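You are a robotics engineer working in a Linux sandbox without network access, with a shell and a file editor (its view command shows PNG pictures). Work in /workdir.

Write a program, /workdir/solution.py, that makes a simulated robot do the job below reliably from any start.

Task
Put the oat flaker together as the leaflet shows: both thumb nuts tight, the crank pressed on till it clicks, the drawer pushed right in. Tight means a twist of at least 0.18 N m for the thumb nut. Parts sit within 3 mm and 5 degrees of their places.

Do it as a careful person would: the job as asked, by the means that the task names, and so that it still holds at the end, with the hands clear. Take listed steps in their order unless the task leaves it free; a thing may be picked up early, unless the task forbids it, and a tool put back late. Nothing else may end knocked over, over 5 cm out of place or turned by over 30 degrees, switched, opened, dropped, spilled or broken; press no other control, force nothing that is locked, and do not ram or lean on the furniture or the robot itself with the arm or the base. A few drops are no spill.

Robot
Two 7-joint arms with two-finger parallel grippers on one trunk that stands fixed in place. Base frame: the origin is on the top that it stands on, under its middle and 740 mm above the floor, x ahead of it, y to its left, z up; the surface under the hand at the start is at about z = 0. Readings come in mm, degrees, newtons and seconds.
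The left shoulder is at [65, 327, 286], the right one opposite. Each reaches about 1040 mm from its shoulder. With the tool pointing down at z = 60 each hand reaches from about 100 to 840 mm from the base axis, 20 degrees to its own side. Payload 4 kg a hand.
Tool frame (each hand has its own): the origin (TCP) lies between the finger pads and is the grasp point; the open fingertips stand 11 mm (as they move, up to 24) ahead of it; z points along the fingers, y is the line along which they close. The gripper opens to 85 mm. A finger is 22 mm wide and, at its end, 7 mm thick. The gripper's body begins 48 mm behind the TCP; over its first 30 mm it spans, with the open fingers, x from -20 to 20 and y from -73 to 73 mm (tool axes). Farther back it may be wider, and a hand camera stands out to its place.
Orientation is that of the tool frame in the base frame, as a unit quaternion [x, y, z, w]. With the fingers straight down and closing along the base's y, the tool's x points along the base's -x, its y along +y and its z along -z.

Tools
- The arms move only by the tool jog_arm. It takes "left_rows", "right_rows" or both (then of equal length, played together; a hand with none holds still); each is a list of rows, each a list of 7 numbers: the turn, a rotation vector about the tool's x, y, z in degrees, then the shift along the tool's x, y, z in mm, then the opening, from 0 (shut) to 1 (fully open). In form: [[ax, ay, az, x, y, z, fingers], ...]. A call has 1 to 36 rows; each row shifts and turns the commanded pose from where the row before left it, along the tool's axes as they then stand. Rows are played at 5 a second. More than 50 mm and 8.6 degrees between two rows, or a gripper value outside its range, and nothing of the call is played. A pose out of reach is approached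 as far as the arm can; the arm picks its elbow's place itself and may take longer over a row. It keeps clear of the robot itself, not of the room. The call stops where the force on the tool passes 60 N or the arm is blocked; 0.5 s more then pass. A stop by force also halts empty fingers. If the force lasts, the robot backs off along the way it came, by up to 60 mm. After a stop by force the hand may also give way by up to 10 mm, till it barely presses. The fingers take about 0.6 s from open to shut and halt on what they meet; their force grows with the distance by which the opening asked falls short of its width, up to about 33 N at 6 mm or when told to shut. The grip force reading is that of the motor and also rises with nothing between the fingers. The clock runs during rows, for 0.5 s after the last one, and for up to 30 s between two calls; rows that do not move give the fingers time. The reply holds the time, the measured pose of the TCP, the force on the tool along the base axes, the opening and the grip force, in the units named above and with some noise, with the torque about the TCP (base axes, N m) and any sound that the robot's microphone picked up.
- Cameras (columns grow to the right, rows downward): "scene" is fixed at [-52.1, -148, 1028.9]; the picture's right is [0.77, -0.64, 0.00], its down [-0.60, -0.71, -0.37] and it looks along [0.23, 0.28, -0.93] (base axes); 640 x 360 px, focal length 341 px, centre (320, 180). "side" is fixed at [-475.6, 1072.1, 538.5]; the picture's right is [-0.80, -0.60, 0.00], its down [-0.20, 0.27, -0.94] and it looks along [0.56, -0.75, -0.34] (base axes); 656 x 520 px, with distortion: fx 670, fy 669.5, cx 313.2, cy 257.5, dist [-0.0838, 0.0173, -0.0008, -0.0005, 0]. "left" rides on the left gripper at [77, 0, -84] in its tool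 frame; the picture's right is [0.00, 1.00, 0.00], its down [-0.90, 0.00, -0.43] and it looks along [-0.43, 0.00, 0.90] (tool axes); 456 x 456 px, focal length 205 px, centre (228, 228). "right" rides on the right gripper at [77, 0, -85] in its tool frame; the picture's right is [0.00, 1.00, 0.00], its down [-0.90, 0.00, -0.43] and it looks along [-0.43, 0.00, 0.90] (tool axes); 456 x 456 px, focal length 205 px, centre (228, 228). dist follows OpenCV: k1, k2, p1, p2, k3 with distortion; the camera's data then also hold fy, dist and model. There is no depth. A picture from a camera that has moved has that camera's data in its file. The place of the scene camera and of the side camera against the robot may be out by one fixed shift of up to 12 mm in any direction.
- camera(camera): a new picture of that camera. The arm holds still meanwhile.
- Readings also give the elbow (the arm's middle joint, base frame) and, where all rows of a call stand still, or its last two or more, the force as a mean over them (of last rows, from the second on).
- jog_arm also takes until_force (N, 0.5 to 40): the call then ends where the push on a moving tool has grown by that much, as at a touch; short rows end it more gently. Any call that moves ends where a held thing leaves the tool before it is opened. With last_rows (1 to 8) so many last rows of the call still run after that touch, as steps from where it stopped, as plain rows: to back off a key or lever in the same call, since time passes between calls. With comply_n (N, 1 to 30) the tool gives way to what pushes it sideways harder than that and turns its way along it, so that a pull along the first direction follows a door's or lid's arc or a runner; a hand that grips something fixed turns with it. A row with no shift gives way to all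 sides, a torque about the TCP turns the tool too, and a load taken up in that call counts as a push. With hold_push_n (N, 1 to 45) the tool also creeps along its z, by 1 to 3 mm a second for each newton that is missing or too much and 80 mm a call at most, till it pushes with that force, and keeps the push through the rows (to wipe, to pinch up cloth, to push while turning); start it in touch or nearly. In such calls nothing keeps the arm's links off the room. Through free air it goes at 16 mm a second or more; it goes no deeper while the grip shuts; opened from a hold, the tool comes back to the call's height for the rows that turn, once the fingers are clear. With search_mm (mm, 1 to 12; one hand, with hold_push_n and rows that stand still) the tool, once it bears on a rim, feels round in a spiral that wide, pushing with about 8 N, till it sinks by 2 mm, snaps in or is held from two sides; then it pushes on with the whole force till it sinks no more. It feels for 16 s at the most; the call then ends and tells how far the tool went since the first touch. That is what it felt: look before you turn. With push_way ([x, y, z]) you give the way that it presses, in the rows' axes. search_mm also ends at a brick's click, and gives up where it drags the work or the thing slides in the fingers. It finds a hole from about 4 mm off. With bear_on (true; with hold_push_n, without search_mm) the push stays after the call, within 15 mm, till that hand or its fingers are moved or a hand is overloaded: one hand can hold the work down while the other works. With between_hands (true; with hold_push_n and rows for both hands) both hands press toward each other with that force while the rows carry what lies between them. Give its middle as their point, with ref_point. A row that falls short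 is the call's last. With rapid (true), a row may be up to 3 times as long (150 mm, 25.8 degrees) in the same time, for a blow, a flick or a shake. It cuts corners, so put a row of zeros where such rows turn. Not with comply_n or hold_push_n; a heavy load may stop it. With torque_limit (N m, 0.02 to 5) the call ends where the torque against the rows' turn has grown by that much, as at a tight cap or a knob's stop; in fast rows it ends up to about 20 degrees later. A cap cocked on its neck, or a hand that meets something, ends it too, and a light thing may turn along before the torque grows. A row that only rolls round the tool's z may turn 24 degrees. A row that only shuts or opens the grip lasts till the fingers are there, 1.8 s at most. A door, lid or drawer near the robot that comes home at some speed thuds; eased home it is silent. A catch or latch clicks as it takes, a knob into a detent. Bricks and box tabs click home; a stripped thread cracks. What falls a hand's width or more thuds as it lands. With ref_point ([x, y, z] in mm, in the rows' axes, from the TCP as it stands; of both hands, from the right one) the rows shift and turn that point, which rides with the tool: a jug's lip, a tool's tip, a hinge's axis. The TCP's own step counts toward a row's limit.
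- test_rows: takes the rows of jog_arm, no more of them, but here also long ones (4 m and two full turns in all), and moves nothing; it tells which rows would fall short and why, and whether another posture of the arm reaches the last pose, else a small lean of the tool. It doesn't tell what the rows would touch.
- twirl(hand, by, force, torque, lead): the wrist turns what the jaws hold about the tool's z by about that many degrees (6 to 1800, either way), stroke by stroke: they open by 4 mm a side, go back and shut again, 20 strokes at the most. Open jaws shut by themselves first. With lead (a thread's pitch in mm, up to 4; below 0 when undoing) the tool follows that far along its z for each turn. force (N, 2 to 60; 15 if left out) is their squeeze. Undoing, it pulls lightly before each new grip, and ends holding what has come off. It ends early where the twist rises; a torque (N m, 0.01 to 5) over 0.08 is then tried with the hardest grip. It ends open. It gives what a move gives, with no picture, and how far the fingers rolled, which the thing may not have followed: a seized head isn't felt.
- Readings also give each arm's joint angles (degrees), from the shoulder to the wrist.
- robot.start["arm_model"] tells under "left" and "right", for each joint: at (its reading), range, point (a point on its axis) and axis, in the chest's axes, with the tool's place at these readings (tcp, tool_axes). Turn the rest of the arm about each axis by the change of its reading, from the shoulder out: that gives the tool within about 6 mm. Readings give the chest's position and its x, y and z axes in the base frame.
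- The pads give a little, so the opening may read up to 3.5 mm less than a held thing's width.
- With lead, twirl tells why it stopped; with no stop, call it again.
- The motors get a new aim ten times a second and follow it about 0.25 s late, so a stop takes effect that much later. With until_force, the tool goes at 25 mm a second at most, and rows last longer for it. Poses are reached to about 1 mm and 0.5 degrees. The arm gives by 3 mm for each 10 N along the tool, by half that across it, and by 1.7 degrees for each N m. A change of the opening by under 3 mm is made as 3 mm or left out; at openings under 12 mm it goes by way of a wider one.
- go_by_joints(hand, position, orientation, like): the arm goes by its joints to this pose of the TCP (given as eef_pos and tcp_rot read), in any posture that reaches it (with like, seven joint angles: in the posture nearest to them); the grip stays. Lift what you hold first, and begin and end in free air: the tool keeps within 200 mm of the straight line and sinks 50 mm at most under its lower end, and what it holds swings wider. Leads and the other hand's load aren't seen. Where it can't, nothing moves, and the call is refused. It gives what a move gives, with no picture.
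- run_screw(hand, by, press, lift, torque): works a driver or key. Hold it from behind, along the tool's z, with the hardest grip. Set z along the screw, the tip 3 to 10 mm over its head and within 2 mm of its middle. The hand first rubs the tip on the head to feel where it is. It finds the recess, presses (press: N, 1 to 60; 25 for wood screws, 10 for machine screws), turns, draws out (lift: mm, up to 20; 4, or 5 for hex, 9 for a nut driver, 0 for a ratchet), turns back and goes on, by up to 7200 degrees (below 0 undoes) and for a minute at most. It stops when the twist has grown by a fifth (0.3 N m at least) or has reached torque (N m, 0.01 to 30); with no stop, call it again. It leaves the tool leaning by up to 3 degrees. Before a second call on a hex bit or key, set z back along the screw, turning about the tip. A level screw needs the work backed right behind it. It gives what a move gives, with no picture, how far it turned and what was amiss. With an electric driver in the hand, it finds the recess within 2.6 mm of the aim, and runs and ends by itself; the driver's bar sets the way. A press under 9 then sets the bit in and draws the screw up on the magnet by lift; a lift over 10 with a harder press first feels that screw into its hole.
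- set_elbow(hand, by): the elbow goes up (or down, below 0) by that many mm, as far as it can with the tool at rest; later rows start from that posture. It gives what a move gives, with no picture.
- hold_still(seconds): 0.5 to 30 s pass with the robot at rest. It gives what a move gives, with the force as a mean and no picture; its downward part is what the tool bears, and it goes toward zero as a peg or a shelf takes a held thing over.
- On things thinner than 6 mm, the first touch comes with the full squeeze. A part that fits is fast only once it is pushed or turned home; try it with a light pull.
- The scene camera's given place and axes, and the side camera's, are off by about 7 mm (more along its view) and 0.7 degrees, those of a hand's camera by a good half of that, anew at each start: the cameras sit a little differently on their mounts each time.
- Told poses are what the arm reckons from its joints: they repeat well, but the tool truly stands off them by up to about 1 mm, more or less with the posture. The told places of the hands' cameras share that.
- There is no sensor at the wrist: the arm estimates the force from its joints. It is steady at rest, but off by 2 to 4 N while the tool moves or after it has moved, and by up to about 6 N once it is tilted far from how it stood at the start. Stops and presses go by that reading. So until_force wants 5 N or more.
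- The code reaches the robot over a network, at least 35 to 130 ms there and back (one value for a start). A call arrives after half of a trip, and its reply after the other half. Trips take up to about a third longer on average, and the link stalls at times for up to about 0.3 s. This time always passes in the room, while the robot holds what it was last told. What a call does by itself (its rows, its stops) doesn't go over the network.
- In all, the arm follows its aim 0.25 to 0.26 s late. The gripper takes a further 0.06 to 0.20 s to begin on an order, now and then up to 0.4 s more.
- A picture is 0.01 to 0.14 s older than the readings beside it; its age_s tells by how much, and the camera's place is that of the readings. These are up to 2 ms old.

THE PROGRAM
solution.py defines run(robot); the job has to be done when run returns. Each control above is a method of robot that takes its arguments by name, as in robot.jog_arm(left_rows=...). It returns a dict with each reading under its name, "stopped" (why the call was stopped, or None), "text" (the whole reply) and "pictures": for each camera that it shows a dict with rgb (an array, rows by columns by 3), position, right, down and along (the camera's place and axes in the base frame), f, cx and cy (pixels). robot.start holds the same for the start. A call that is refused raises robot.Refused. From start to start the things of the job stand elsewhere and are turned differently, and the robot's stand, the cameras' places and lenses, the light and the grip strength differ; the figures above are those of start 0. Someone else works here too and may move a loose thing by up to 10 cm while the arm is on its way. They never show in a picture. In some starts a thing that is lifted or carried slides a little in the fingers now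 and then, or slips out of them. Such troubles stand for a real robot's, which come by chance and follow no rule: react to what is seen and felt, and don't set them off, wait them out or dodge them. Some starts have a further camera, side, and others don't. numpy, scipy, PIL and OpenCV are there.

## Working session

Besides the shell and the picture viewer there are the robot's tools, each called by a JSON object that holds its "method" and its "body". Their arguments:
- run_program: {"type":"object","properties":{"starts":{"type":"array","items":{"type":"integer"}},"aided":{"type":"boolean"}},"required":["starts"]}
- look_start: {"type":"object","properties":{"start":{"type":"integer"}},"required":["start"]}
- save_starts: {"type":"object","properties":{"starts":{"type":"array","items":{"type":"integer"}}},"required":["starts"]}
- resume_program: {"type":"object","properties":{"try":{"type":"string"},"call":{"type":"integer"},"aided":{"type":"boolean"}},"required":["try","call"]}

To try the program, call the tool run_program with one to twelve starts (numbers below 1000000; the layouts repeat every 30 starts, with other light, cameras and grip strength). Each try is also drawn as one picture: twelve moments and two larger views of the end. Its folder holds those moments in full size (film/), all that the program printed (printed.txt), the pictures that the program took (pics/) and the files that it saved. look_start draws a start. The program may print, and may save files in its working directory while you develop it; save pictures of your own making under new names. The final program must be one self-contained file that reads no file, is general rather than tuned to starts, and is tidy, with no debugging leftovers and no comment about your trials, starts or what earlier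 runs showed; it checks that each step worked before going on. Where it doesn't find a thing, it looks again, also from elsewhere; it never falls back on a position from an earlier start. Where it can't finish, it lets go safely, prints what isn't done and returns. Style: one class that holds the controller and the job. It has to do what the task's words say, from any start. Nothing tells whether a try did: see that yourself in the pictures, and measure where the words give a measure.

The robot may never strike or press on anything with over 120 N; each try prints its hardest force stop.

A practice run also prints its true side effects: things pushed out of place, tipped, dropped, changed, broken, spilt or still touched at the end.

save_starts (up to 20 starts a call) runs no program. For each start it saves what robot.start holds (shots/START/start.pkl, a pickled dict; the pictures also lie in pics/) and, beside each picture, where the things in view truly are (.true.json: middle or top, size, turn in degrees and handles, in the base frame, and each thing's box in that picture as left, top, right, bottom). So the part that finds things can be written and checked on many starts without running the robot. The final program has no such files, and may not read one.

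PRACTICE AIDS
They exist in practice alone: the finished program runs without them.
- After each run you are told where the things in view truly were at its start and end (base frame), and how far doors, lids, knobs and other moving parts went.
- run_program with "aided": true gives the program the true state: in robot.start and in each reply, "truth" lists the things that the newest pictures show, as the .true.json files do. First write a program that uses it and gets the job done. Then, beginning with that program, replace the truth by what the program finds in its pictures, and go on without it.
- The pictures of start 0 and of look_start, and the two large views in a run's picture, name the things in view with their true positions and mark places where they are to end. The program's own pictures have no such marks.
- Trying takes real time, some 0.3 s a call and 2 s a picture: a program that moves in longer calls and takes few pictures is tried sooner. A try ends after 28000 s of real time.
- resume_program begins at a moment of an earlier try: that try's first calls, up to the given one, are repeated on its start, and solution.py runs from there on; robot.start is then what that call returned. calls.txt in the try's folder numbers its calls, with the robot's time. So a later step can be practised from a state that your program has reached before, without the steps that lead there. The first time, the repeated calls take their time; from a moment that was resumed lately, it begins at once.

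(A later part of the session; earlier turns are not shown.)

```bash
cd /workdir && cat src/i_work.py
```

```text
    # ------------------------------------------------------------ picking and placing

    def pick(self, name, option):
        """Takes hold of a thing, after a close look at it, and lifts it clear."""
        hand, grasp = option.hand, option.grasp
        arm, thing = self.use(hand), self.things[name]
        self.failed_poses.append((hand, grasp.tool))
        rise = 35 + np.ptp(corners(thing.kind, thing.pose)[:, 2]) / 2
        if self.hand_room([shifted(grasp.tool, rise * Z)], FULL_OPENING) > 5:
            self.open_wide(hand)
        else:
            self.set_fingers(hand, grasp.opening)
        self.travel(hand, shifted(grasp.tool, (rise + 40) * Z))
        views = [self.snap(hand)]
        self.feel_to(hand, shifted(grasp.tool, rise * Z))
        views.append(self.snap(hand))
        planned = thing.pose
        self.see_lying(name, views)
        if thing.kind in ("nut", "hopper"):
            thing.pose = thing.pose @ spin(Z, rotvec((inv(thing.pose) @ planned)[:3, :3])[2])
        tool = thing.pose @ grasp.relative
        arm.opening = grasp.opening
        self.follow(hand, between(arm.aim, shifted(tool, rise * Z), 5, 3) + [shifted(tool, rise * Z)] * 2)
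        self.feel_to(hand, tool)
        self.set_fingers(hand, max(grasp.width - FIRM_GRIP, 0))
        print("picked", name, hand, "lean", grasp.lean, "width", self.width(hand), self.reading[hand + "_grasp_force"], self.joints(hand))  # DEV
        if not max(grasp.width - 4.5, 1.5) < self.width(hand) < grasp.width + 2.5:
            self.set_fingers(hand, grasp.opening)
            raise Trouble(f"the fingers missed the {name}")
        self.failed_poses.pop()
        self.colours[thing.kind] = tint(thing.kind, thing.pose, views)
        grip = inv(self.tool(hand)) @ thing.pose
        grip[1, 3] = inv(grasp.relative)[1, 3]
        arm.held = Rec(name=name, grip=grip, first_grip=grip, width=self.width(hand), lay=thing.pose)
        points = place(thing.pose, SHAPES[thing.kind].points)
        lift = next((h for h in range(16, 64, 6) if self.room(points + h * Z, (name,)) > 4), 64)
        self.glide(hand, shifted(arm.aim, (FRAME_LIFT if name == "frame" else lift) * Z), 6)

    def go_near(self, hand, T, offset):
        """Travels to a place some way off a working pose, which is noted as failed if that does not work."""
        self.failed_poses.append((hand, T))
        self.travel(hand, shifted(T, offset))
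        self.failed_poses.pop()

    def feel_to(self, hand, goal, step=5.0):
        """Moves slowly along a way that ought to be free."""
        stopped = self.glide(hand, goal, step, until_force=10)
        if stopped and apart(self.tool(hand), goal)[0] > 3:
            raise Trouble(f"the {hand} hand met something")

    def release(self, hand, spare=7):
        arm = self.arms[hand]
        width, arm.held = arm.held.width, None
        self.set_fingers(hand, width + spare)
        self.glide(hand, shifted(arm.aim, 45 * Z), 10)

    def laying(self, hand, goal):
        """The tool pose that brings the held part down at a goal, making up for its slide if there is room to."""
        held = self.arms[hand].held
        tool = goal @ inv(held.grip)
        if self.hand_room([tool], held.width, (held.name,)) < -2:
            tool = goal @ inv(held.first_grip)
        wanted, lowest = (corners(KINDS[held.name], T)[:, 2].min() for T in (goal, tool @ held.grip))
        return shifted(tool, (wanted - lowest) * Z)

    def set_down(self, hand, goal):
        """Lays the held part on the table."""
        self.travel(hand, shifted(self.laying(hand, goal), 25 * Z))
        self.see_held(hand, self.snap(hand))
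        tool = self.laying(hand, goal)
        self.feel_to(hand, shifted(tool, 12 * Z))
        self.glide(hand, shifted(tool, -2 * Z), 2, until_force=6)
        self.release(hand, 12)

    def put_away(self, hand):
        """Lays the held part down on a bare place: the right way up if it can, or else as it lay before."""
        held = self.arms[hand].held
        kind, options = KINDS[held.name], [(30.0, held.lay)]
        ways = [(Rec(pose=pose(R=held.lay[:3, :3])), 0, 10)]
        if lie_of(Rec(kind=kind, pose=held.lay)).rank:
            ways += [(RESTS[kind][0], fall, fall) for fall in (0, 4)]
        for (lie, fall, cost), spot, yaw in itertools.product(ways, self.free_spots(held.name), range(0, 360, 30)):
            goal = resting(kind, lie, spot + fall * Z, yaw)
            tool = goal @ inv(held.first_grip)
            plan = self.posture(hand, tool)
            if plan and self.hand_room([tool], held.width + 12, (held.name,)) > -0.5:
                options.append((cost + plan.cost + abs(plan.joints - self.joints(hand)).max() / 40, goal))
        self.set_down(hand, min(options, key=lambda option: option[0])[1])

    def make_room(self):
        """Eases the empty frame aside if it stands too close to the robot for its drawer to go in."""
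        jostled = [shifted(self.things["frame"].pose, by) for by in grid((-3, 3), (-3, 3), [0])]
        option = max(map(self.drawer_effort, jostled)) > 4.5 and self.plan_frame_shift()
        if not option:
            return
        hand, arm = option.hand, self.arms[option.hand]
        try:
            self.pick("frame", option)
            tool = option.goal @ inv(arm.held.grip)
            self.glide(hand, shifted(tool, FRAME_LIFT * Z), 3)
            self.glide(hand, raised(arm.aim, tool[2, 3]), 2)
            self.release(hand, 16)
        except Trouble as trouble:
            print(f"Setback with the frame: {trouble}")
        self.find_frame_again(hand)
        self.calibrate(hand)

    def line_up(self, hand, seat, variant):
        """Holds the part just off its seat and corrects its place by sight; returns the seated tool pose."""
        arm = self.arms[hand]

        def hover(distance, rise=0):
            seated = self.in_frame(variant) @ inv(arm.held.grip)
            return shifted(seated, rise * Z - (seat.depth + distance) * self.way(seat))

        rise = 15 * seat.way[1]
        if apart(arm.aim, hover(15))[0] > 12 or apart(arm.aim, hover(15))[1] > 8:
            self.travel(hand, hover(15, rise))
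        for look in range(5):
            view = self.snap(hand)
            slid = self.see_held(hand, view)
            if apart(arm.held.first_grip, arm.held.grip)[1] > 20:
                raise Trouble(f"the {seat.name} has turned too far in the fingers")
            if not self.see_frame([view]):
                self.find_frame_again(hand)
                self.travel(hand, hover(15, rise))
                continue
            if seat.way[2]:
                self.check_earlier_parts([view])
            self.feel_to(hand, hover(6))
            if look and not slid:
                break
        return hover(-seat.depth)

    def left_to_go(self, hand, tool, way):
        return (tool - self.tool(hand))[:3, 3] @ way

    def insert(self, hand, seat, variant):
        """Brings the held part into its seat, looking again after each miss."""
        arm = self.arms[hand]
        for aside in (0, 0, 1.2, -1.2):
            tool = self.line_up(hand, seat, variant)
            way = self.way(seat)
            tool = shifted(tool, aside * unit(np.cross(way, tool[:3, 1] if seat.way[2] or seat.way[0] else Z)))
            beyond = -seat.short if seat.kind in ("long roller", "drawer") else 3
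            enough = seat.short + min(3.5, 0.5 * (seat.depth - seat.short))
            self.glide(hand, shifted(tool, -self.left_to_go(hand, tool, way) * way), 3)
            self.glide(hand, shifted(tool, beyond * way), 2.5, until_force=7)
            print("  insert left", round(self.left_to_go(hand, tool, way), 1), "off", gap(tool, self.tool(hand))[:3], self.force(hand), bool(self.reading["stopped"]))  # DEV
            if self.left_to_go(hand, tool, way) > enough and seat.feel:
                self.follow(hand, [arm.aim] * 3, hold_push_n=7, search_mm=seat.feel,
                            push_way=(way @ arm.aim[:3, :3]).tolist())
                print("  search:", self.reading["stopped"], gap(tool, self.tool(hand)), self.force(hand))  # DEV
            if self.left_to_go(hand, tool, way) < enough:
                return
            self.glide(hand, shifted(arm.aim, (self.left_to_go(hand, tool, way) - seat.depth - 8) * way), 4)
        raise Trouble(f"the {seat.name} does not go in")

    def uncover(self, seat):
        """Takes off the later parts that lie over an empty seat."""
        for later in SEATS[:SEATS.index(seat):-1]:
            if later.name in self.fitted and later.way[2] and later.kind != seat.kind:
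                option = self.plan_detour(later)
                if option is None:
                    raise Trouble(f"the {later.name} is in the way")
                self.pick(later.name, option)
                self.fitted.remove(later.name)
                self.home.discard(later.name)
                self.set_down(option.hand, option.goal)

    def bring(self, seat):
        """Takes a part to its seat, setting it down to grip it anew where that is needed."""
        thing = self.things[seat.name]
        for _ in range(5):
            option = self.plan_fitting(seat)
            detour = self.plan_detour(seat) if option is None or option.cost > 6 else None
            print("== plan", seat.name, [o and (o.hand, round(float(o.cost), 1), o.grasp.lean) for o in (option, detour)], self.reading["clock"])  # DEV
            if detour and (option is None or detour.cost + 2 < option.cost):
                self.pick(seat.name, detour)
                self.set_down(detour.hand, detour.goal)
                thing.pose = shifted(thing.pose, -corners(thing.kind, thing.pose)[:, 2].min() * Z)
            elif option:
                variant = inv(self.things["frame"].pose) @ option.goal
                self.pick(seat.name, option)
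                self.clicked &= seat.kind != "crank"
                self.insert(option.hand, seat, variant)
                if seat.kind == "crank":
                    self.press_crank(seat)
                self.release(option.hand)
                return self.fitted.append(seat.name)
            else:
                break
        raise Trouble(f"there is no way to take hold of the {seat.name}")

    # ------------------------------------------------------------ driving parts home

    def drive(self, seat):
        """The step that gets a part home once it has entered its seat, if it needs one."""
        return {"nut": self.screw_down, "crank": self.push_crank, "drawer": self.push_drawer}.get(seat.kind)

    def screw_down(self, seat, short):
        """Turns a nut that sits on its stud until it is tight, and tries it once more."""
        def grip(yaw, above):
            stud = self.in_frame(seat.pose)[:3, 3]
            return pose(stud + (above + 4.5 + fingertip(27)) * Z, turn(Z, yaw) @ POINTING_DOWN)

        def effort(hand, yaw):
            plan = self.posture(hand, grip(yaw, 0))
            if plan is None:
                return np.inf
            return plan.cost + (hand != self.hand) + abs(plan.joints[6]) / 200 + self.misgivings(hand, grip(yaw, 0))

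        cost, hand, yaw = min((effort(hand, yaw), hand, yaw) for hand in HANDS for yaw in range(0, 360, 30))
        if cost == np.inf:
            raise Trouble(f"the {seat.name} is out of reach")
        arm = self.use(hand)
        self.go_near(hand, grip(yaw, 0), 45 * Z)
        self.open_wide(hand)
        self.see_frame([self.snap(hand)])
        rolled, tight = 0.0, False
        for _ in range(12):
            arm.opening = 40
            self.feel_to(hand, grip(heading(-arm.aim[:3, 0]), max(short - PITCH * rolled / 360, 0)))
            stopped = self.call("twirl", hand=hand, by=720, lead=PITCH, torque=NUT_TORQUE)
            arm.aim, arm.opening = self.tool(hand), self.width(hand)
            rolled += self.reading["fingers rolled"]
            print("  twirl", stopped, rolled, self.joints(hand))  # DEV
            if stopped and "torque asked for" not in stopped:
                raise Trouble(stopped)
            if stopped and tight and self.reading["fingers rolled"] < 20:
                self.secured = set(self.fitted)
                return self.feel_to(hand, shifted(arm.aim, 40 * Z))
            tight = bool(stopped)
        raise Trouble(f"the {seat.name} does not get tight")

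    def plan_push(self, hand, point, way, run=0.0):
        """The cost and the pose in which the edge of the shut fingertips ends a level push at a point."""
        aside, back, pushed = np.cross(Z, way), -(run + 15) * way, ("drawer",) if run else ()
        options = [(np.inf, None)]
        for lean, swing, facing in itertools.product((15, 25, 35, 45, 55, 65), (0, -20, 20, -40, 40), (1, -1)):
            R = turn(way, swing) @ turn(aside, -lean) @ np.c_[facing * way, -facing * aside, -Z]
            T = pose(point - R @ (11 * facing, 0, fingertip(0)), R)
            plans = [self.posture(hand, shifted(T, by)) for by in (8 * way, back, back + 90 * Z)]
            if all(plans) and self.hand_room([shifted(T, by) for by in (-9 * way, -25 * way, back)], 0, pushed) > 5:
                cost = max(plan.cost for plan in plans[:2]) + ((lean - 45) / 25) ** 2 + (swing / 25) ** 2
                options.append((cost + self.misgivings(hand, T), T))
        return min(options, key=lambda option: option[0])

    def plan_drawer_push(self, short):
        """The cost, the hand and the last pose for pushing the drawer home by its knob."""
        knob = place(self.in_frame(SEATS[-1].pose), (0, -67.2, 27.5))
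        options = {hand: self.plan_push(hand, knob, self.way(SEATS[-1]), max(short, 1)) for hand in HANDS}
        hand = min(HANDS, key=lambda hand: options[hand][0] + 0.5 * (hand != self.hand))
        return options[hand][0], hand, options[hand][1]

    def ready_to_push(self, hand, T, back):
        """Brings the shut fingers to a place some way back from where the push ends."""
        if T is None:
            raise Trouble(f"the {hand} hand has no room to push")
        self.set_fingers(hand, 0)
        self.go_near(hand, T, back)

    def move_both(self, goals):
        """Commands poses that the hands are to strain toward rather than reach."""
        stopped = self.call("jog_arm", **{hand + "_rows": self.rows(hand, [goal] * 3) for hand, goal in goals.items()})
        for hand, goal in goals.items():
            self.arms[hand].aim = self.tool(hand) if stopped else goal
        return stopped

    def press_crank(self, seat):
        """Presses the crank on till it clicks, while the left hand pushes back as the frame begins to slide."""
        way = self.way(seat)
        ways = {"right": way}
        backing = self.plan_push("left", place(self.things["frame"].pose, (-57, -SLOT_Y, AXLE_HEIGHT)), -way)[1]
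        if backing is not None and not self.clicked:
            self.ready_to_push("left", backing, 12 * way)
            self.feel_to("left", shifted(backing, 2 * way), 3)
            self.glide("left", shifted(backing, -2 * way), 1, until_force=5)
            ways["left"] = -way
        idle = {hand: Rec(force=self.force(hand), tool=self.tool(hand)) for hand in ways}
        for _ in range(22):
            if self.clicked or (idle["right"].force - self.force("right")) @ way > 44:
                break
            steps = {hand: 2 * (hand == "right" or self.left_to_go(hand, idle[hand].tool, -way) > 0.3) for hand in ways}
            if self.move_both({hand: shifted(self.arms[hand].aim, steps[hand] * ways[hand]) for hand in ways}):
                break
            print("  press", np.array([[(idle[h].force - self.force(h)) @ ways[h], -self.left_to_go(h, idle[h].tool, ways[h])] for h in ways]).ravel(), self.force("right"), self.width("right"), self.reading["right_grasp_force"], gap(idle["right"].tool, self.tool("right")))  # DEV
            if self.left_to_go("right", idle["right"].tool, way) < -12:
                break
        for _ in range(2):
            self.move_both({hand: self.tool(hand) for hand in ways})
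        print("  relaxed", self.force("right"), self.force("left"))  # DEV
        if "left" in ways:
            self.glide("left", shifted(self.arms["left"].aim, 15 * way), 5)
        if not self.clicked:
            self.glide("right", shifted(self.arms["right"].aim, -(seat.depth + 15) * way), 4)
            raise Trouble("the crank did not click")

    def push_crank(self, seat, short):
        """Presses the hanging crank home with the shut fingertips, if it has not clicked or still stands out."""
        if self.clicked and short < 0.7 * TOLERANCE:
            return
        arm, way = self.use("right"), self.way(seat)
        touch = self.plan_push("right", place(self.things[seat.name].pose, HUB_LENGTH * X), way)[1]
        self.ready_to_push("right", touch, -12 * way)
        self.glide("right", shifted(touch, (short + 3) * way), 2, until_force=7)
        self.press_crank(seat)
        self.glide("right", shifted(arm.aim, -15 * way), 5)

    def push_drawer(self, seat, short):
        """Pushes the drawer in by its knob until it meets the back wall."""
        _, hand, home = self.plan_drawer_push(short)
        arm, way = self.use(hand), self.way(seat)
        self.ready_to_push(hand, home, -(short + 12) * way)
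        self.glide(hand, shifted(home, -5 * way), 4, until_force=12)
        print("  drawer", self.reading["stopped"], self.left_to_go(hand, home, way), self.force(hand))  # DEV
        self.glide(hand, shifted(home, 3 * way), 1, until_force=6)
        print("  drawer", self.reading["stopped"], self.left_to_go(hand, home, way), self.force(hand))  # DEV
        self.glide(hand, shifted(arm.aim, -15 * way), 5)

    # ------------------------------------------------------------ the job

    def clear_hands(self):
        """Lays down whatever is held and lifts the empty hands off the work."""
        self.call("hold_still", seconds=1.5)
        for hand, arm in self.arms.items():
            self.check_grip(hand)
            if arm.held:
                self.put_away(hand)
            if not arm.parked and arm.aim[2, 3] < 240:
                self.glide(hand, shifted(arm.aim, 60 * Z), 10, until_force=15)

    def fit_part(self, seat):
        """One go at getting a part home."""
        if self.setbacks:
            self.clear_hands()
        if seat.name not in self.fitted and (self.setbacks or seat.name not in self.things):
            self.seek(seat)
        if seat.name not in self.fitted:
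            self.uncover(seat)
            self.bring(seat)
        drive = self.drive(seat)
        if drive:
            drive(seat, self.inspect(seat, seat.short))
        if self.inspect(seat) > TOLERANCE:
            if not drive:
                self.fitted.remove(seat.name)
            raise Trouble(f"the {seat.name} is not fully home")

    def to_do(self):
        return [seat for seat in SEATS if seat.name not in self.home]

    def assemble(self):
        """Gets the parts home in their order, going at each one again after a setback or if it comes off."""
        goes = dict.fromkeys(KINDS, 0)
        while self.to_do():
            seat = self.to_do()[0]
            self.setbacks = goes[seat.name]
            if self.setbacks == MOST_GOES:
                raise Trouble(f"the {seat.name} could not be fitted")
            goes[seat.name] += 1
            try:
                self.fit_part(seat)
                self.home.add(seat.name)
                self.failed_poses = []
            except Trouble as trouble:
                print(f"Setback with the {seat.name}: {trouble}")

    def prepare(self):
        for round_number in range(3):
            try:
                self.get_bearings(round_number)
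                return self.make_room()
            except Trouble as trouble:
                print(f"Looking again: {trouble}")
        raise Trouble("the frame could not be found")

    def withdraw(self):
        """Leaves both hands empty and clear of the work, as far as that can be done."""
        parking = [lambda: self.park(self.hand), lambda: self.park(self.other(self.hand))]
        for step in [self.clear_hands] * 2 + parking:
            try:
                step()
            except Trouble as trouble:
                print(f"While withdrawing: {trouble}")

    def run(self):
        try:
            self.prepare()
            self.assemble()
            self.home.remove("hopper")  # it sits loose, so it gets a last close look
            self.assemble()
            print("The oat flaker is assembled.")
        except Exception as trouble:
            print(f"Stopped: {trouble}. Not done: {', '.join(seat.name for seat in self.to_do())}.")
        self.withdraw()
```

```bash
cd /workdir && cat src/h_plan.py && cat tmp/z11.py && cat build.sh
```

```text
    # ------------------------------------------------------------ choosing a grasp

    def in_frame(self, T):
        return self.things["frame"].pose @ T

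    def way(self, seat):
        return self.things["frame"].pose[:3, :3] @ seat.way

    def misgivings(self, hand, T):
        """A cost for trying a tool pose that has failed before."""
        return sum(3.0 for h, failed in self.failed_poses if h == hand and max(apart(failed, T)) < 12)

    def plan(self, name, goals, way_in, most_lean, seat=None):
        """The best hand and grasp for bringing a part to one of the goals (pose, cost), or None.

        way_in holds the shifts from a goal that the hand passes; seat is given if the goals lie on one.
        """
        thing = self.things[name]
        room, hands = (seat.room, seat.hands) if seat else (0.8, HANDS)
        pairs = []
        for grasp in grasps(thing.kind, thing.pose, seat is not None):
            grasp.relative = inv(thing.pose) @ grasp.tool
            for goal, cost in goals:
                tool = goal @ grasp.relative
                lean = angle_between(tool[:3, 2], -Z)
                if lean <= most_lean:
                    pairs.append((cost + grasp.cost + (lean / 30) ** 2, grasp, goal, tool))
        known, best = {}, Rec(cost=np.inf)

        def effort(hand, T):
            key = hand, (T[:3] * (9, 9, 9, 0.2)).round().astype(int).tobytes()
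            if key not in known:
                known[key] = self.posture(hand, T)
            return known[key]

        for base_cost, grasp, goal, tool in sorted(pairs, key=lambda pair: pair[0]):
            if base_cost > best.cost:
                break
            if grasp.opening is not None and base_cost + grasp.squeeze >= best.cost:
                continue
            passed = [shifted(tool, by) for by in way_in]
            stops = grasp.tool, shifted(grasp.tool, 110 * Z), passed[0], passed[-1]
            for hand in hands:
                if not all(effort(hand, T) for T in stops):
                    continue
                take, put = effort(hand, stops[0]), effort(hand, stops[2])
                across = max(0, -self.arms[hand].side * grasp.tool[1, 3]) / 120
                cost = base_cost + take.cost + put.cost + across + abs(take.joints - put.joints).max() / 150
                cost += self.misgivings(hand, grasp.tool)
                if cost > best.cost:
                    continue
                if grasp.opening is None:
                    grasp.opening, grasp.squeeze = self.approach(name, grasp)
                if cost + grasp.squeeze < best.cost and self.hand_room(passed, grasp.width + 5, (name,)) > room:
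                    best = Rec(cost=cost + grasp.squeeze, hand=hand, grasp=grasp, goal=goal)
        return best if np.isfinite(best.cost) else None

    def approach(self, name, grasp):
        """The opening with which the hand gets down to a grasp (less after failed tries), and a cost for a squeeze."""
        closed = self.hand_room([grasp.tool], grasp.width, (name,))
        descent = [shifted(grasp.tool, d * Z) for d in (0, 15, 35)]
        for spare, least, cost in SQUEEZES[min(len(self.failed_poses), 2):]:
            opening = min(grasp.width + spare, FULL_OPENING)
            if closed > least - 0.7 and self.hand_room(descent, opening) > least:
                return opening, cost
        return 0, np.inf

    def plan_fitting(self, seat):
        goals = [(self.in_frame(seat.pose @ S), cost) for S, cost in variants(seat.kind)]
        way_in = [-d * self.way(seat) for d in np.linspace(seat.short, seat.depth + 20, 4)]
        return self.plan(seat.name, goals, way_in, 46, seat)

    def free_spots(self, name):
        """Bare places on the table, between the known things, where a part can be set down."""
        def distance(points, spot):
            return -cv2.pointPolygonTest(cv2.convexHull(points[:, :2].astype(np.float32)), tuple(spot[:2]), True)

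        outlines = [corners(t.kind, t.pose) for t in self.others(name)]
        places = np.array([t.pose[:2, 3] for t in self.others()] + [arm.shoulder[:2] for arm in self.arms.values()])
        spots, scores = grid(range(200, 520, 20), range(-460, 461, 20), [0]), []
        for spot in spots:
            spare = min(distance(c, spot) - min(c[:, 2].max(), 120) / 4 for c in outlines) - radius(KINDS[name])
            usable = spare > 10 and (places.min(0) < spot[:2]).all() and (spot[:2] < places.max(0) - 20).all()
            scores.append(min(spare, 70) / 30 - np.linalg.norm(spot - (340, 0, 0)) / 100 if usable else -np.inf)
        return peaks(spots, np.array(scores), 3, 90)

    def plan_set_down(self, name, lie, spots, onward=None):
        """The best way to set a part down so that it lies in a given way on one of the spots, or None.

        onward, if given, plans the part's next move, which must be possible from there.
        """
        thing, goals = self.things[name], []
        start = thing.pose
        falls = (0,) if lie is lie_of(thing) else (0, 4, 9)
        for spot, yaw in itertools.product(spots, range(0, 360, 30)):
            thing.pose = resting(thing.kind, lie, spot, yaw)
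            if yaw < lie.period or lie.period > 1:
                after = onward(spot) if onward else Rec(cost=0)
            goals += [(shifted(thing.pose, fall * Z), after.cost + fall / 2) for fall in falls if after]
        thing.pose = start
        return self.plan(name, goals, [d * Z for d in (0, 15, 50)], 61)

    def plan_detour(self, seat):
        """The best way to set a part down, turned over if need be, so that it can be taken again more handily."""
        def better(lie):
            return next((other for other in RESTS[seat.kind] if other.rank == lie.rank - 1), lie)

        def onward(spot):
            return self.plan_set_down(seat.name, better(lie), [spot]) if lie.rank else self.plan_fitting(seat)

        spots, now = self.free_spots(seat.name), lie_of(self.things[seat.name])
        for lie in [better(now), now][:1 + (now.rank > 0)]:
            option = self.plan_set_down(seat.name, lie, spots, onward)
            if option:
                return option
        return None

    def drawer_effort(self, T):
        """How awkward it would be to put the drawer in and push it home with the frame at T."""
        things, seat, efforts = self.things, SEATS[-1], [np.inf]
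        self.things = {s.name: Rec(kind=s.kind, pose=T @ s.pose) for s in SEATS[:-1]}
        self.things["frame"] = Rec(kind="frame", pose=T)
        for grasp in grasps(seat.kind, T @ seat.pose):
            tools = [shifted(grasp.tool, -d * self.way(seat)) for d in (seat.short, seat.depth + 20)]
            if abs(grasp.lean) <= 10 and self.hand_room(tools, grasp.width + 5) > seat.room:
                plans = [[self.posture(hand, tool) for tool in tools] for hand in HANDS]
                efforts += [max(plan.cost for plan in both) for both in plans if all(both)]
        effort = max(min(efforts), self.plan_drawer_push(seat.short)[0]) if len(efforts) > 1 else np.inf
        self.things = things
        return effort

    def plan_frame_shift(self):
        """A small move of the frame that gets the drawer's way clear of the robot and crowds nothing, or None."""
        def spare(T):
            points = SHAPES["rough frame"].points
            return np.array([clearance(SHAPES[thing.kind].body, place(inv(thing.pose) @ T, points)).min()
                             for thing in self.others("frame")])

        def size(step):
            return np.linalg.norm(step * (1, 1, 1, 1, 1, 1.2)) / 8

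        start, best = self.things["frame"].pose, Rec(cost=np.inf)
        wanted = np.minimum(spare(start) - 1, 15)
        steps = grid(range(-75, 76, 15), range(-75, 76, 15), [0], [0], [0], range(-27, 28, 9))
        for step in sorted(filter(size, steps), key=size):
            goal = nudged(start, step)
            crowding = np.max(wanted - spare(goal), initial=0)
            cost = size(step) + crowding / 3
            if crowding < 9 and cost < best.cost:
                cost += 1.5 * max(self.drawer_effort(goal) - 2, 0)
                option = cost < best.cost and self.plan("frame", [(goal, cost)], [0 * Z, FRAME_LIFT * Z], 21)
                best = option if option and option.cost < best.cost else best
        return best if np.isfinite(best.cost) else None

import sys;sys.path.insert(0,'/workdir')
from off import *
rng=np.random.default_rng(1)
def trial(j,q,tag):
    o=j.plan_fitting(q)
    if o is None: return print(tag,'no direct fit')
    g=inv(o.grasp.relative);arm=j.arms[o.hand];lay=j.things[q.name].pose
    arm.held=Rec(name=q.name,grip=g,first_grip=g,width=o.grasp.width,lay=lay);j.things[q.name].pose=shifted(o.goal,40*Z)
    jt=j.posture(o.hand,o.goal@o.grasp.relative);j.joints=lambda h:jt.joints if jt else np.zeros(7)
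    def sd(h,goal):
        T=j.laying(h,goal);print(tag,q.name,'fit cost %.1f lean %d'%(o.cost,o.grasp.lean),'-> rank',lie_of(Rec(kind=q.kind,pose=goal)).rank,goal[:3,3],'BACK' if goal is lay else '','lean %.0f room %.1f'%(angle_between(T[:3,2],-Z),j.hand_room([T],o.grasp.width+12,(q.name,))),flush=True)
    j.set_down=sd;j.put_away(o.hand)
for s in (6,3):
    for i,q in enumerate(SEATS): trial(job(s,i),q,f'{s} plain')
for i,lie in ((5,1),(5,1),(5,2),(5,2),(2,1),(2,1),(2,2),(7,1),(7,2),(9,1)):
    j=job(6,i);q=SEATS[i];j.things[q.name].pose=resting(q.kind,RESTS[q.kind][lie],np.array([310,-20,0.]),rng.uniform(0,360));trial(j,q,f'lie{lie}')
#!/bin/bash
# ./build.sh final | ./build.sh <tail files>
cd /workdir
if [ "$1" = final ]; then cat src/[a-i]_*.py tail_final.py | grep -v '# DEV$' > solution.py
else cat src/[a-i]_*.py tail_common.py $1 > solution.py; fi
python -m py_compile solution.py
```

```bash
cd /workdir && cat src/g_look.py
```

```text
    # ------------------------------------------------------------ looking

    def snap(self, hand, mask_load=False):
        """A picture from a hand's camera, with the gripper (and, if asked, what it holds) masked out."""
        held = self.arms[hand].held
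        view = make_view(self.ask("camera", camera=hand)["pictures"][hand], self.arms[hand].mount)
        view.hand, view.tool = hand, self.tool(hand)
        load = [corners(KINDS[held.name], held.grip)] if held and mask_load else []
        for solid in gripper_solids(self.width(hand))[:7] + load:
            hull = cv2.convexHull(project(view, place(view.tool, solid))[0].round().astype(np.int32))
            mask = cv2.fillConvexPoly(np.zeros(view.free.shape, np.uint8), hull, 1)
            view.free &= cv2.dilate(mask, np.ones((5, 5), np.uint8)) == 0
        return view

    def look_from(self, hand, eye, azimuth, lean):
        """A picture from a place, looking toward an azimuth and so far from straight down; None if out of reach."""
        R = turn(Z, azimuth) @ turn(Y, CAMERA_LEAN - lean) @ POINTING_DOWN
        T = pose(np.subtract(eye, R @ CAMERA_PLACE), R)
        if not self.posture(hand, T) or self.hand_room([T], FULL_OPENING) < 20:
            return None
        self.use(hand)
        try:
            self.travel(hand, T)
        except Trouble:
            print("  LOOK FAILED", __import__("sys").exc_info()[1])  # DEV
            return None
        self.open_wide(hand)
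        return self.snap(hand)

    def look_at(self, hand, target, distance, azimuth, lean):
        """A picture of a point from about so far off, or None."""
        for stretch in (1, 1.25, 1.55):
            eye = target + stretch * distance * turn(Z, azimuth) @ turn(Y, -lean) @ Z
            view = self.look_from(hand, eye, azimuth, lean + 8)
            if view:
                return view
        return None

    def survey(self, round_number=0):
        """Pictures of the whole table from high over everything; each round looks from other places."""
        views = []
        for hand, (x, y, z, azimuth, lean) in itertools.product(HANDS[::-1], SURVEY):
            side = self.arms[hand].side
            eye = (x + 45 * round_number, side * (y - 40 * round_number), z)
            views.append(self.look_from(hand, eye, side * (azimuth + 15 * round_number), lean))
        return [view for view in views if view]

    def look_around(self, point, distance=260):
        """Pictures of a place from several sides, taken by the nearer hand if it can."""
        views = []
        for hand in HANDS[::1 if point[1] > 0 else -1]:
            side = self.arms[hand].side
            facing = (side * heading(-self.arms[hand].aim[:3, 0]) + 30) % 360 - 30
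            for azimuth in (15, 100, 185, 275)[::1 if facing < 145 else -1]:
                view = self.look_at(hand, point, distance, side * azimuth, 22)
                views += [view] if view else []
            if len(views) >= 3:
                break
        return views

    # ------------------------------------------------------------ knowing where things are

    def others(self, *names):
        return [thing for name, thing in self.things.items() if name not in names]

    def distance_from(self, name, point):
        return level_distance(self.things[name].pose[:, 3], point)

    def neighbours(self, name):
        return screens(self.others(name), self.things[name].pose)

    def doubts(self, thing):
        """How often a hand has gone in vain for the part that is due, at this thing's place."""
        centre = middle(thing.kind, thing.pose)
        return sum(np.linalg.norm(T[:3, 3] - centre) < radius(thing.kind) + 15 for _, T in self.failed_poses)

    def find_large_things(self, views):
        self.things = {}
        fine, coarse = (make_chart(views, REACH_LOW, REACH_HIGH, cell) for cell in (4, 8))
        for name, kind, chart in [(board, "board", fine) for board in BOARDS] + [("frame", "rough frame", fine),
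                                                                                 ("leaflet", "leaflet", coarse)]:
            found = search(kind, chart, [0], self.others())
            if found and found[0].score > 0.3:
                self.things[name] = Rec(kind=KINDS.get(name, name), pose=found[0].pose, score=found[0].score)

    def calibrate(self, hand):
        """Finds how the hand's camera truly sits by looking at the frame from all round; returns the pictures."""
        arm, frame = self.arms[hand], self.things["frame"]
        top = place(frame.pose, (0, 0, 110))
        views = [self.look_at(hand, top, 195, arm.side * azimuth, lean)
                 for azimuth, lean in ((270, 30), (200, 8), (140, 36), (110, 20), (80, 5), (20, 22))]
        views = [view for view in views if view]
        if len(views) < 3:
            raise Trouble("the frame is out of reach")
        T, mount, score = fit_mount(SHAPES["frame"], frame.pose, views)
        print(hand, "camera", gap(np.eye(4), mount), "frame", T[:3, 3], round(score, 2), len(views))  # DEV
        if score < 0.42:
            raise Trouble("the frame is not where it seemed to be")
        frame.pose, arm.mount = T, mount
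        return views

    def get_bearings(self, round_number):
        """Finds the frame, the mounts of the hand cameras, and then everything else."""
        views = self.survey(round_number)
        self.find_large_things(views)
        if "frame" not in self.things:
            raise Trouble("the frame is nowhere to be seen")
        boards = sorted((self.things[name].pose[:3, 3] for name in BOARDS if name in self.things), key=lambda p: -p[1])
        for hand, board in itertools.zip_longest(HANDS, boards):
            views += self.calibrate(hand)
            if board is not None:
                views += self.look_around(board + 20 * Z)
        for view in views:
            view.pose = view.told @ self.arms[view.hand].mount
        self.take_stock(views)

    def take_stock(self, views, centre=None, wanted=None, bar=0.75):
        """Finds the boards and loose parts afresh: those round a centre, or else all of them.

        A thing counts as found if it is seen at least so well (bar) as it was at first.  One that is
        not keeps its last known place, unless it is the wanted one; that may also lie on the frame.
        """
        def affected(name):
            return centre is None or name not in self.things or self.distance_from(name, centre) < 170

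        low, high = (REACH_LOW, REACH_HIGH) if centre is None else (centre[:2] - 290, centre[:2] + 290)
        fine, coarse = (make_chart(views, low, high, cell) for cell in (2.5, 4))
        names = [name for name in SEARCH_ORDER if name not in self.fitted and affected(name)]
        before = {name: self.things.pop(name) for name in names if name in self.things}
        for name in names:
            kind, is_wanted = KINDS[name], bool(wanted) and name == wanted.name
            known = [t for t in self.others() if t.kind != "board" or kind == "board" or t.score > 0.55]
            colour = self.colours.get(kind)
            floors, guesses = FLOORS.get(kind, (0, BOARD_TOP)), [t.pose for t in before.values() if t.kind == kind]
            if is_wanted and centre is not None and self.distance_from("frame", centre) < 150:
                floors += FRAME_FLOORS
            found = search(kind, coarse if kind == "board" else fine, floors, known, guesses, colour)
            found = sorted(found, key=lambda seen: 0.05 * is_wanted * min(self.doubts(seen), 2) - seen.score)[:1]
            print("  stock", name, found and round(found[0].score, 2), found and self.error(kind, found[0].pose))  # DEV
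            vividness = 0 if colour is None else np.linalg.norm(colour[:2])
            least = bar * self.usual_scores.get(kind, 0.55) / (1 + 0.4 * vividness)
            found = [seen for seen in found if seen.score > least]
            found += [t for n, t in before.items() if t.kind == kind and not (wanted and n == wanted.name)
                      and not any(overlap(t, other) for other in known)]
            if found:
                self.things[name] = found[0]
                self.usual_scores.setdefault(kind, min(found[0].score, 0.7))
        for name in set(BOARDS) & set(self.things):
            if any(overlap(self.things[name], thing) for thing in self.others(*BOARDS, "leaflet")):
                print("  BOARD DROPPED")  # DEV
                del self.things[name]

    def seek(self, seat):
        """Looks for a part where it was last, on its seat, and then all over the table."""
        name, views = seat.name, []
        if name in self.things:
            centre = self.things[name].pose[:3, 3] * (1, 1, 0) + 20 * Z
            over_frame = self.distance_from("frame", centre) < 110
            views = self.look_around(centre + 70 * over_frame * Z)
            short = self.see_on_seat(seat, views) if over_frame and self.see_frame(views) else None
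            if short is not None:
                if short <= TOLERANCE or self.drive(seat):
                    self.fitted.append(name)
                return
            self.take_stock(views, centre, seat)
        if name not in self.things or self.doubts(self.things[name]) > 1 and self.things[name].score < 0.5:
            self.take_stock(views + self.survey(self.setbacks % 3), wanted=seat, bar=0.55)
            centre = self.things.get(name, self.things["frame"]).pose[:3, 3]
            self.take_stock(self.look_around(centre + 30 * Z), centre, seat, max(0.75 - 0.02 * self.setbacks, 0.57))
        if name not in self.things:
            raise Trouble(f"the {name} is nowhere to be seen")

    def move_frame(self, T):
        shift = T @ inv(self.things["frame"].pose)
        for name in ["frame"] + self.fitted:
            self.things[name].pose = shift @ self.things[name].pose

    def see_frame(self, views):
        """Corrects the place of the frame and the fitted parts; False if the pictures show that it is not there."""
        setting = SHAPES["frame"], self.things["frame"].pose, views, (1.2, 1.2, 0.7, 0.15, 0.15, 0.6)
        seen = fit(*setting, others=self.neighbours("frame"))
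        if seen.count < 80:
            return True
        if seen.score < 0.6:
            seen = max(seen, refine(*setting, self.neighbours("frame"), 4.5), key=lambda f: f.score)
        print("  frame", gap(self.things["frame"].pose, seen.pose), round(seen.score, 2), seen.count, self.error("frame", seen.pose))  # DEV
        if seen.score > 0.42:
            self.move_frame(seen.pose)
        return seen.score > 0.42

    def find_frame_again(self, hand):
        """Looks for a frame that has been moved, without turning the hand."""
        last, high, views = self.things["frame"].pose, raised(self.arms[hand].aim, 300), []
        for x, y in ((0, 0), (60, 0), (-30, 60), (-30, -60)):
            if self.posture(hand, shifted(high, (x, y, 0))):
                self.travel(hand, shifted(high, (x, y, 0)))
                views.append(self.snap(hand, mask_load=True))
        chart = make_chart(views, last[:2, 3] - 180, last[:2, 3] + 180, 4)
        for seen in search("rough frame", chart, [0], [], [last])[:4]:
            self.move_frame(seen.pose)
            if self.see_frame(views):
                return
            self.move_frame(last)
        raise Trouble("the frame is nowhere to be seen")

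    def see_held(self, hand, view):
        """Finds how the part sits in the fingers; tells whether it has slid."""
        held = self.arms[hand].held
        thing = self.things[held.name]
        pivot = 2 if thing.kind == "crank" else 20
        seen = fit_in_hand(SHAPES[thing.kind], view.tool @ held.grip, view, self.neighbours(held.name), pivot)
        grip = inv(view.tool) @ seen.pose
        print("  held", gap(held.grip, grip), round(seen.score, 2), seen.count, self.error(thing.kind, seen.pose))  # DEV
        if seen.score < 0.3:
            self.follow(hand, [self.arms[hand].aim] * 4)
            return True
        shift, twist = apart(held.grip, grip)
        held.grip, thing.pose = grip, seen.pose
        return shift > 1.2 or twist > 2

    def see_lying(self, name, views):
        """Corrects the place of a loose part from close by."""
        thing = self.things[name]
        seen = examine(thing.kind, thing.pose, views, self.neighbours(name), 6)
        print("  lying", name, gap(thing.pose, seen.pose), round(seen.score, 2), "of", round(thing.score, 2), self.error(thing.kind, seen.pose))  # DEV
        if seen.score < max(0.94 - 0.12 * self.doubts(thing), 0.5) * min(thing.score, 0.75):
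            raise Trouble(f"the {name} is not where it was")
        thing.pose = seen.pose

    def see_on_seat(self, seat, views):
        """How far a part that has entered its seat is from being home; None if it is not seen there."""
        form, way = SHAPES[seat.kind], self.way(seat)
        others = screens(self.others(seat.name), self.in_frame(seat.pose))
        swings = range(-165, 181, 15) if seat.kind == "crank" else [0]
        moves = grid(np.arange(-2, seat.depth - 2), [-5, 0, 5] if seat.kind == "crank" else [0])
        steps = np.c_[-moves[:, :1] * way, moves[:, 1:] * way]
        starts = []
        for home in (self.in_frame(seat.pose @ spin(X, swing)) for swing in swings):
            scores = match(form, home, views, steps, others)
            starts += [(scores.max(), nudged(home, step)) for step in peaks(steps, scores, 3, 3)]
        starts = [T for _, T in sorted(starts, key=lambda start: -start[0])[:6]]
        starts += [shifted(self.in_frame(seat.pose), -short * way) for short in {0, seat.short}]
        play = 0.07 if seat.kind == "nut" else 1.5
        fits = [fit(form, T, views, (play, play, 1, 0.7, 0.7, 1.5), others=others) for T in starts]
        seen = max(fits, key=lambda f: f.score)
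        offset = (self.in_frame(seat.pose) - seen.pose)[:3, 3]
        print("  seat", seat.name, offset @ self.things["frame"].pose[:3, :3], round(seen.score, 2), seen.count, self.error(seat.kind, seen.pose))  # DEV
        if seen.score < 0.4 or np.linalg.norm(np.cross(offset, way)) > (6 if seat.kind == "drawer" else 3.5):
            return None
        self.things[seat.name] = Rec(kind=seat.kind, pose=seen.pose, score=seen.score)
        return float(offset @ way)

    def check_earlier_parts(self, views):
        """Puts any part back on the list that was home but does not show there now; each time takes more proof."""
        for name in sorted(self.home - self.secured):
            thing = self.things[name]
            seen = fit(SHAPES[thing.kind], thing.pose, views, (1, 1, 1, 0.7, 0.7, 1.5), others=self.neighbours(name))
            if seen.count >= 55 and seen.score < 0.36 - 0.04 * self.alarms.count(name):
                self.alarms.append(name)
                self.home.remove(name)
                raise Trouble(f"the {name} seems to have left its seat")

    def inspect(self, seat, expected=0.0):
        """How far a part is from being home; looks from all round unless one look shows what is expected."""
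        short = None
        if seat.way[2]:
            self.open_wide(self.hand)
            views = [self.snap(self.hand)]
            short = self.see_on_seat(seat, views) if self.see_frame(views) else None
        if short is None or abs(short - expected) > TOLERANCE:
            target = middle(seat.kind, self.in_frame(seat.pose)) - (expected + 40 * seat.way[1]) * self.way(seat)
            views = self.look_around(target, 200)
            if not self.see_frame(views):
                self.find_frame_again(self.hand)
                raise Trouble("the frame has been moved")
            short = self.see_on_seat(seat, views)
        if short is None:
            self.fitted.remove(seat.name)
            raise Trouble(f"the {seat.name} is not on its seat")
        self.check_earlier_parts(views)
        return short
```

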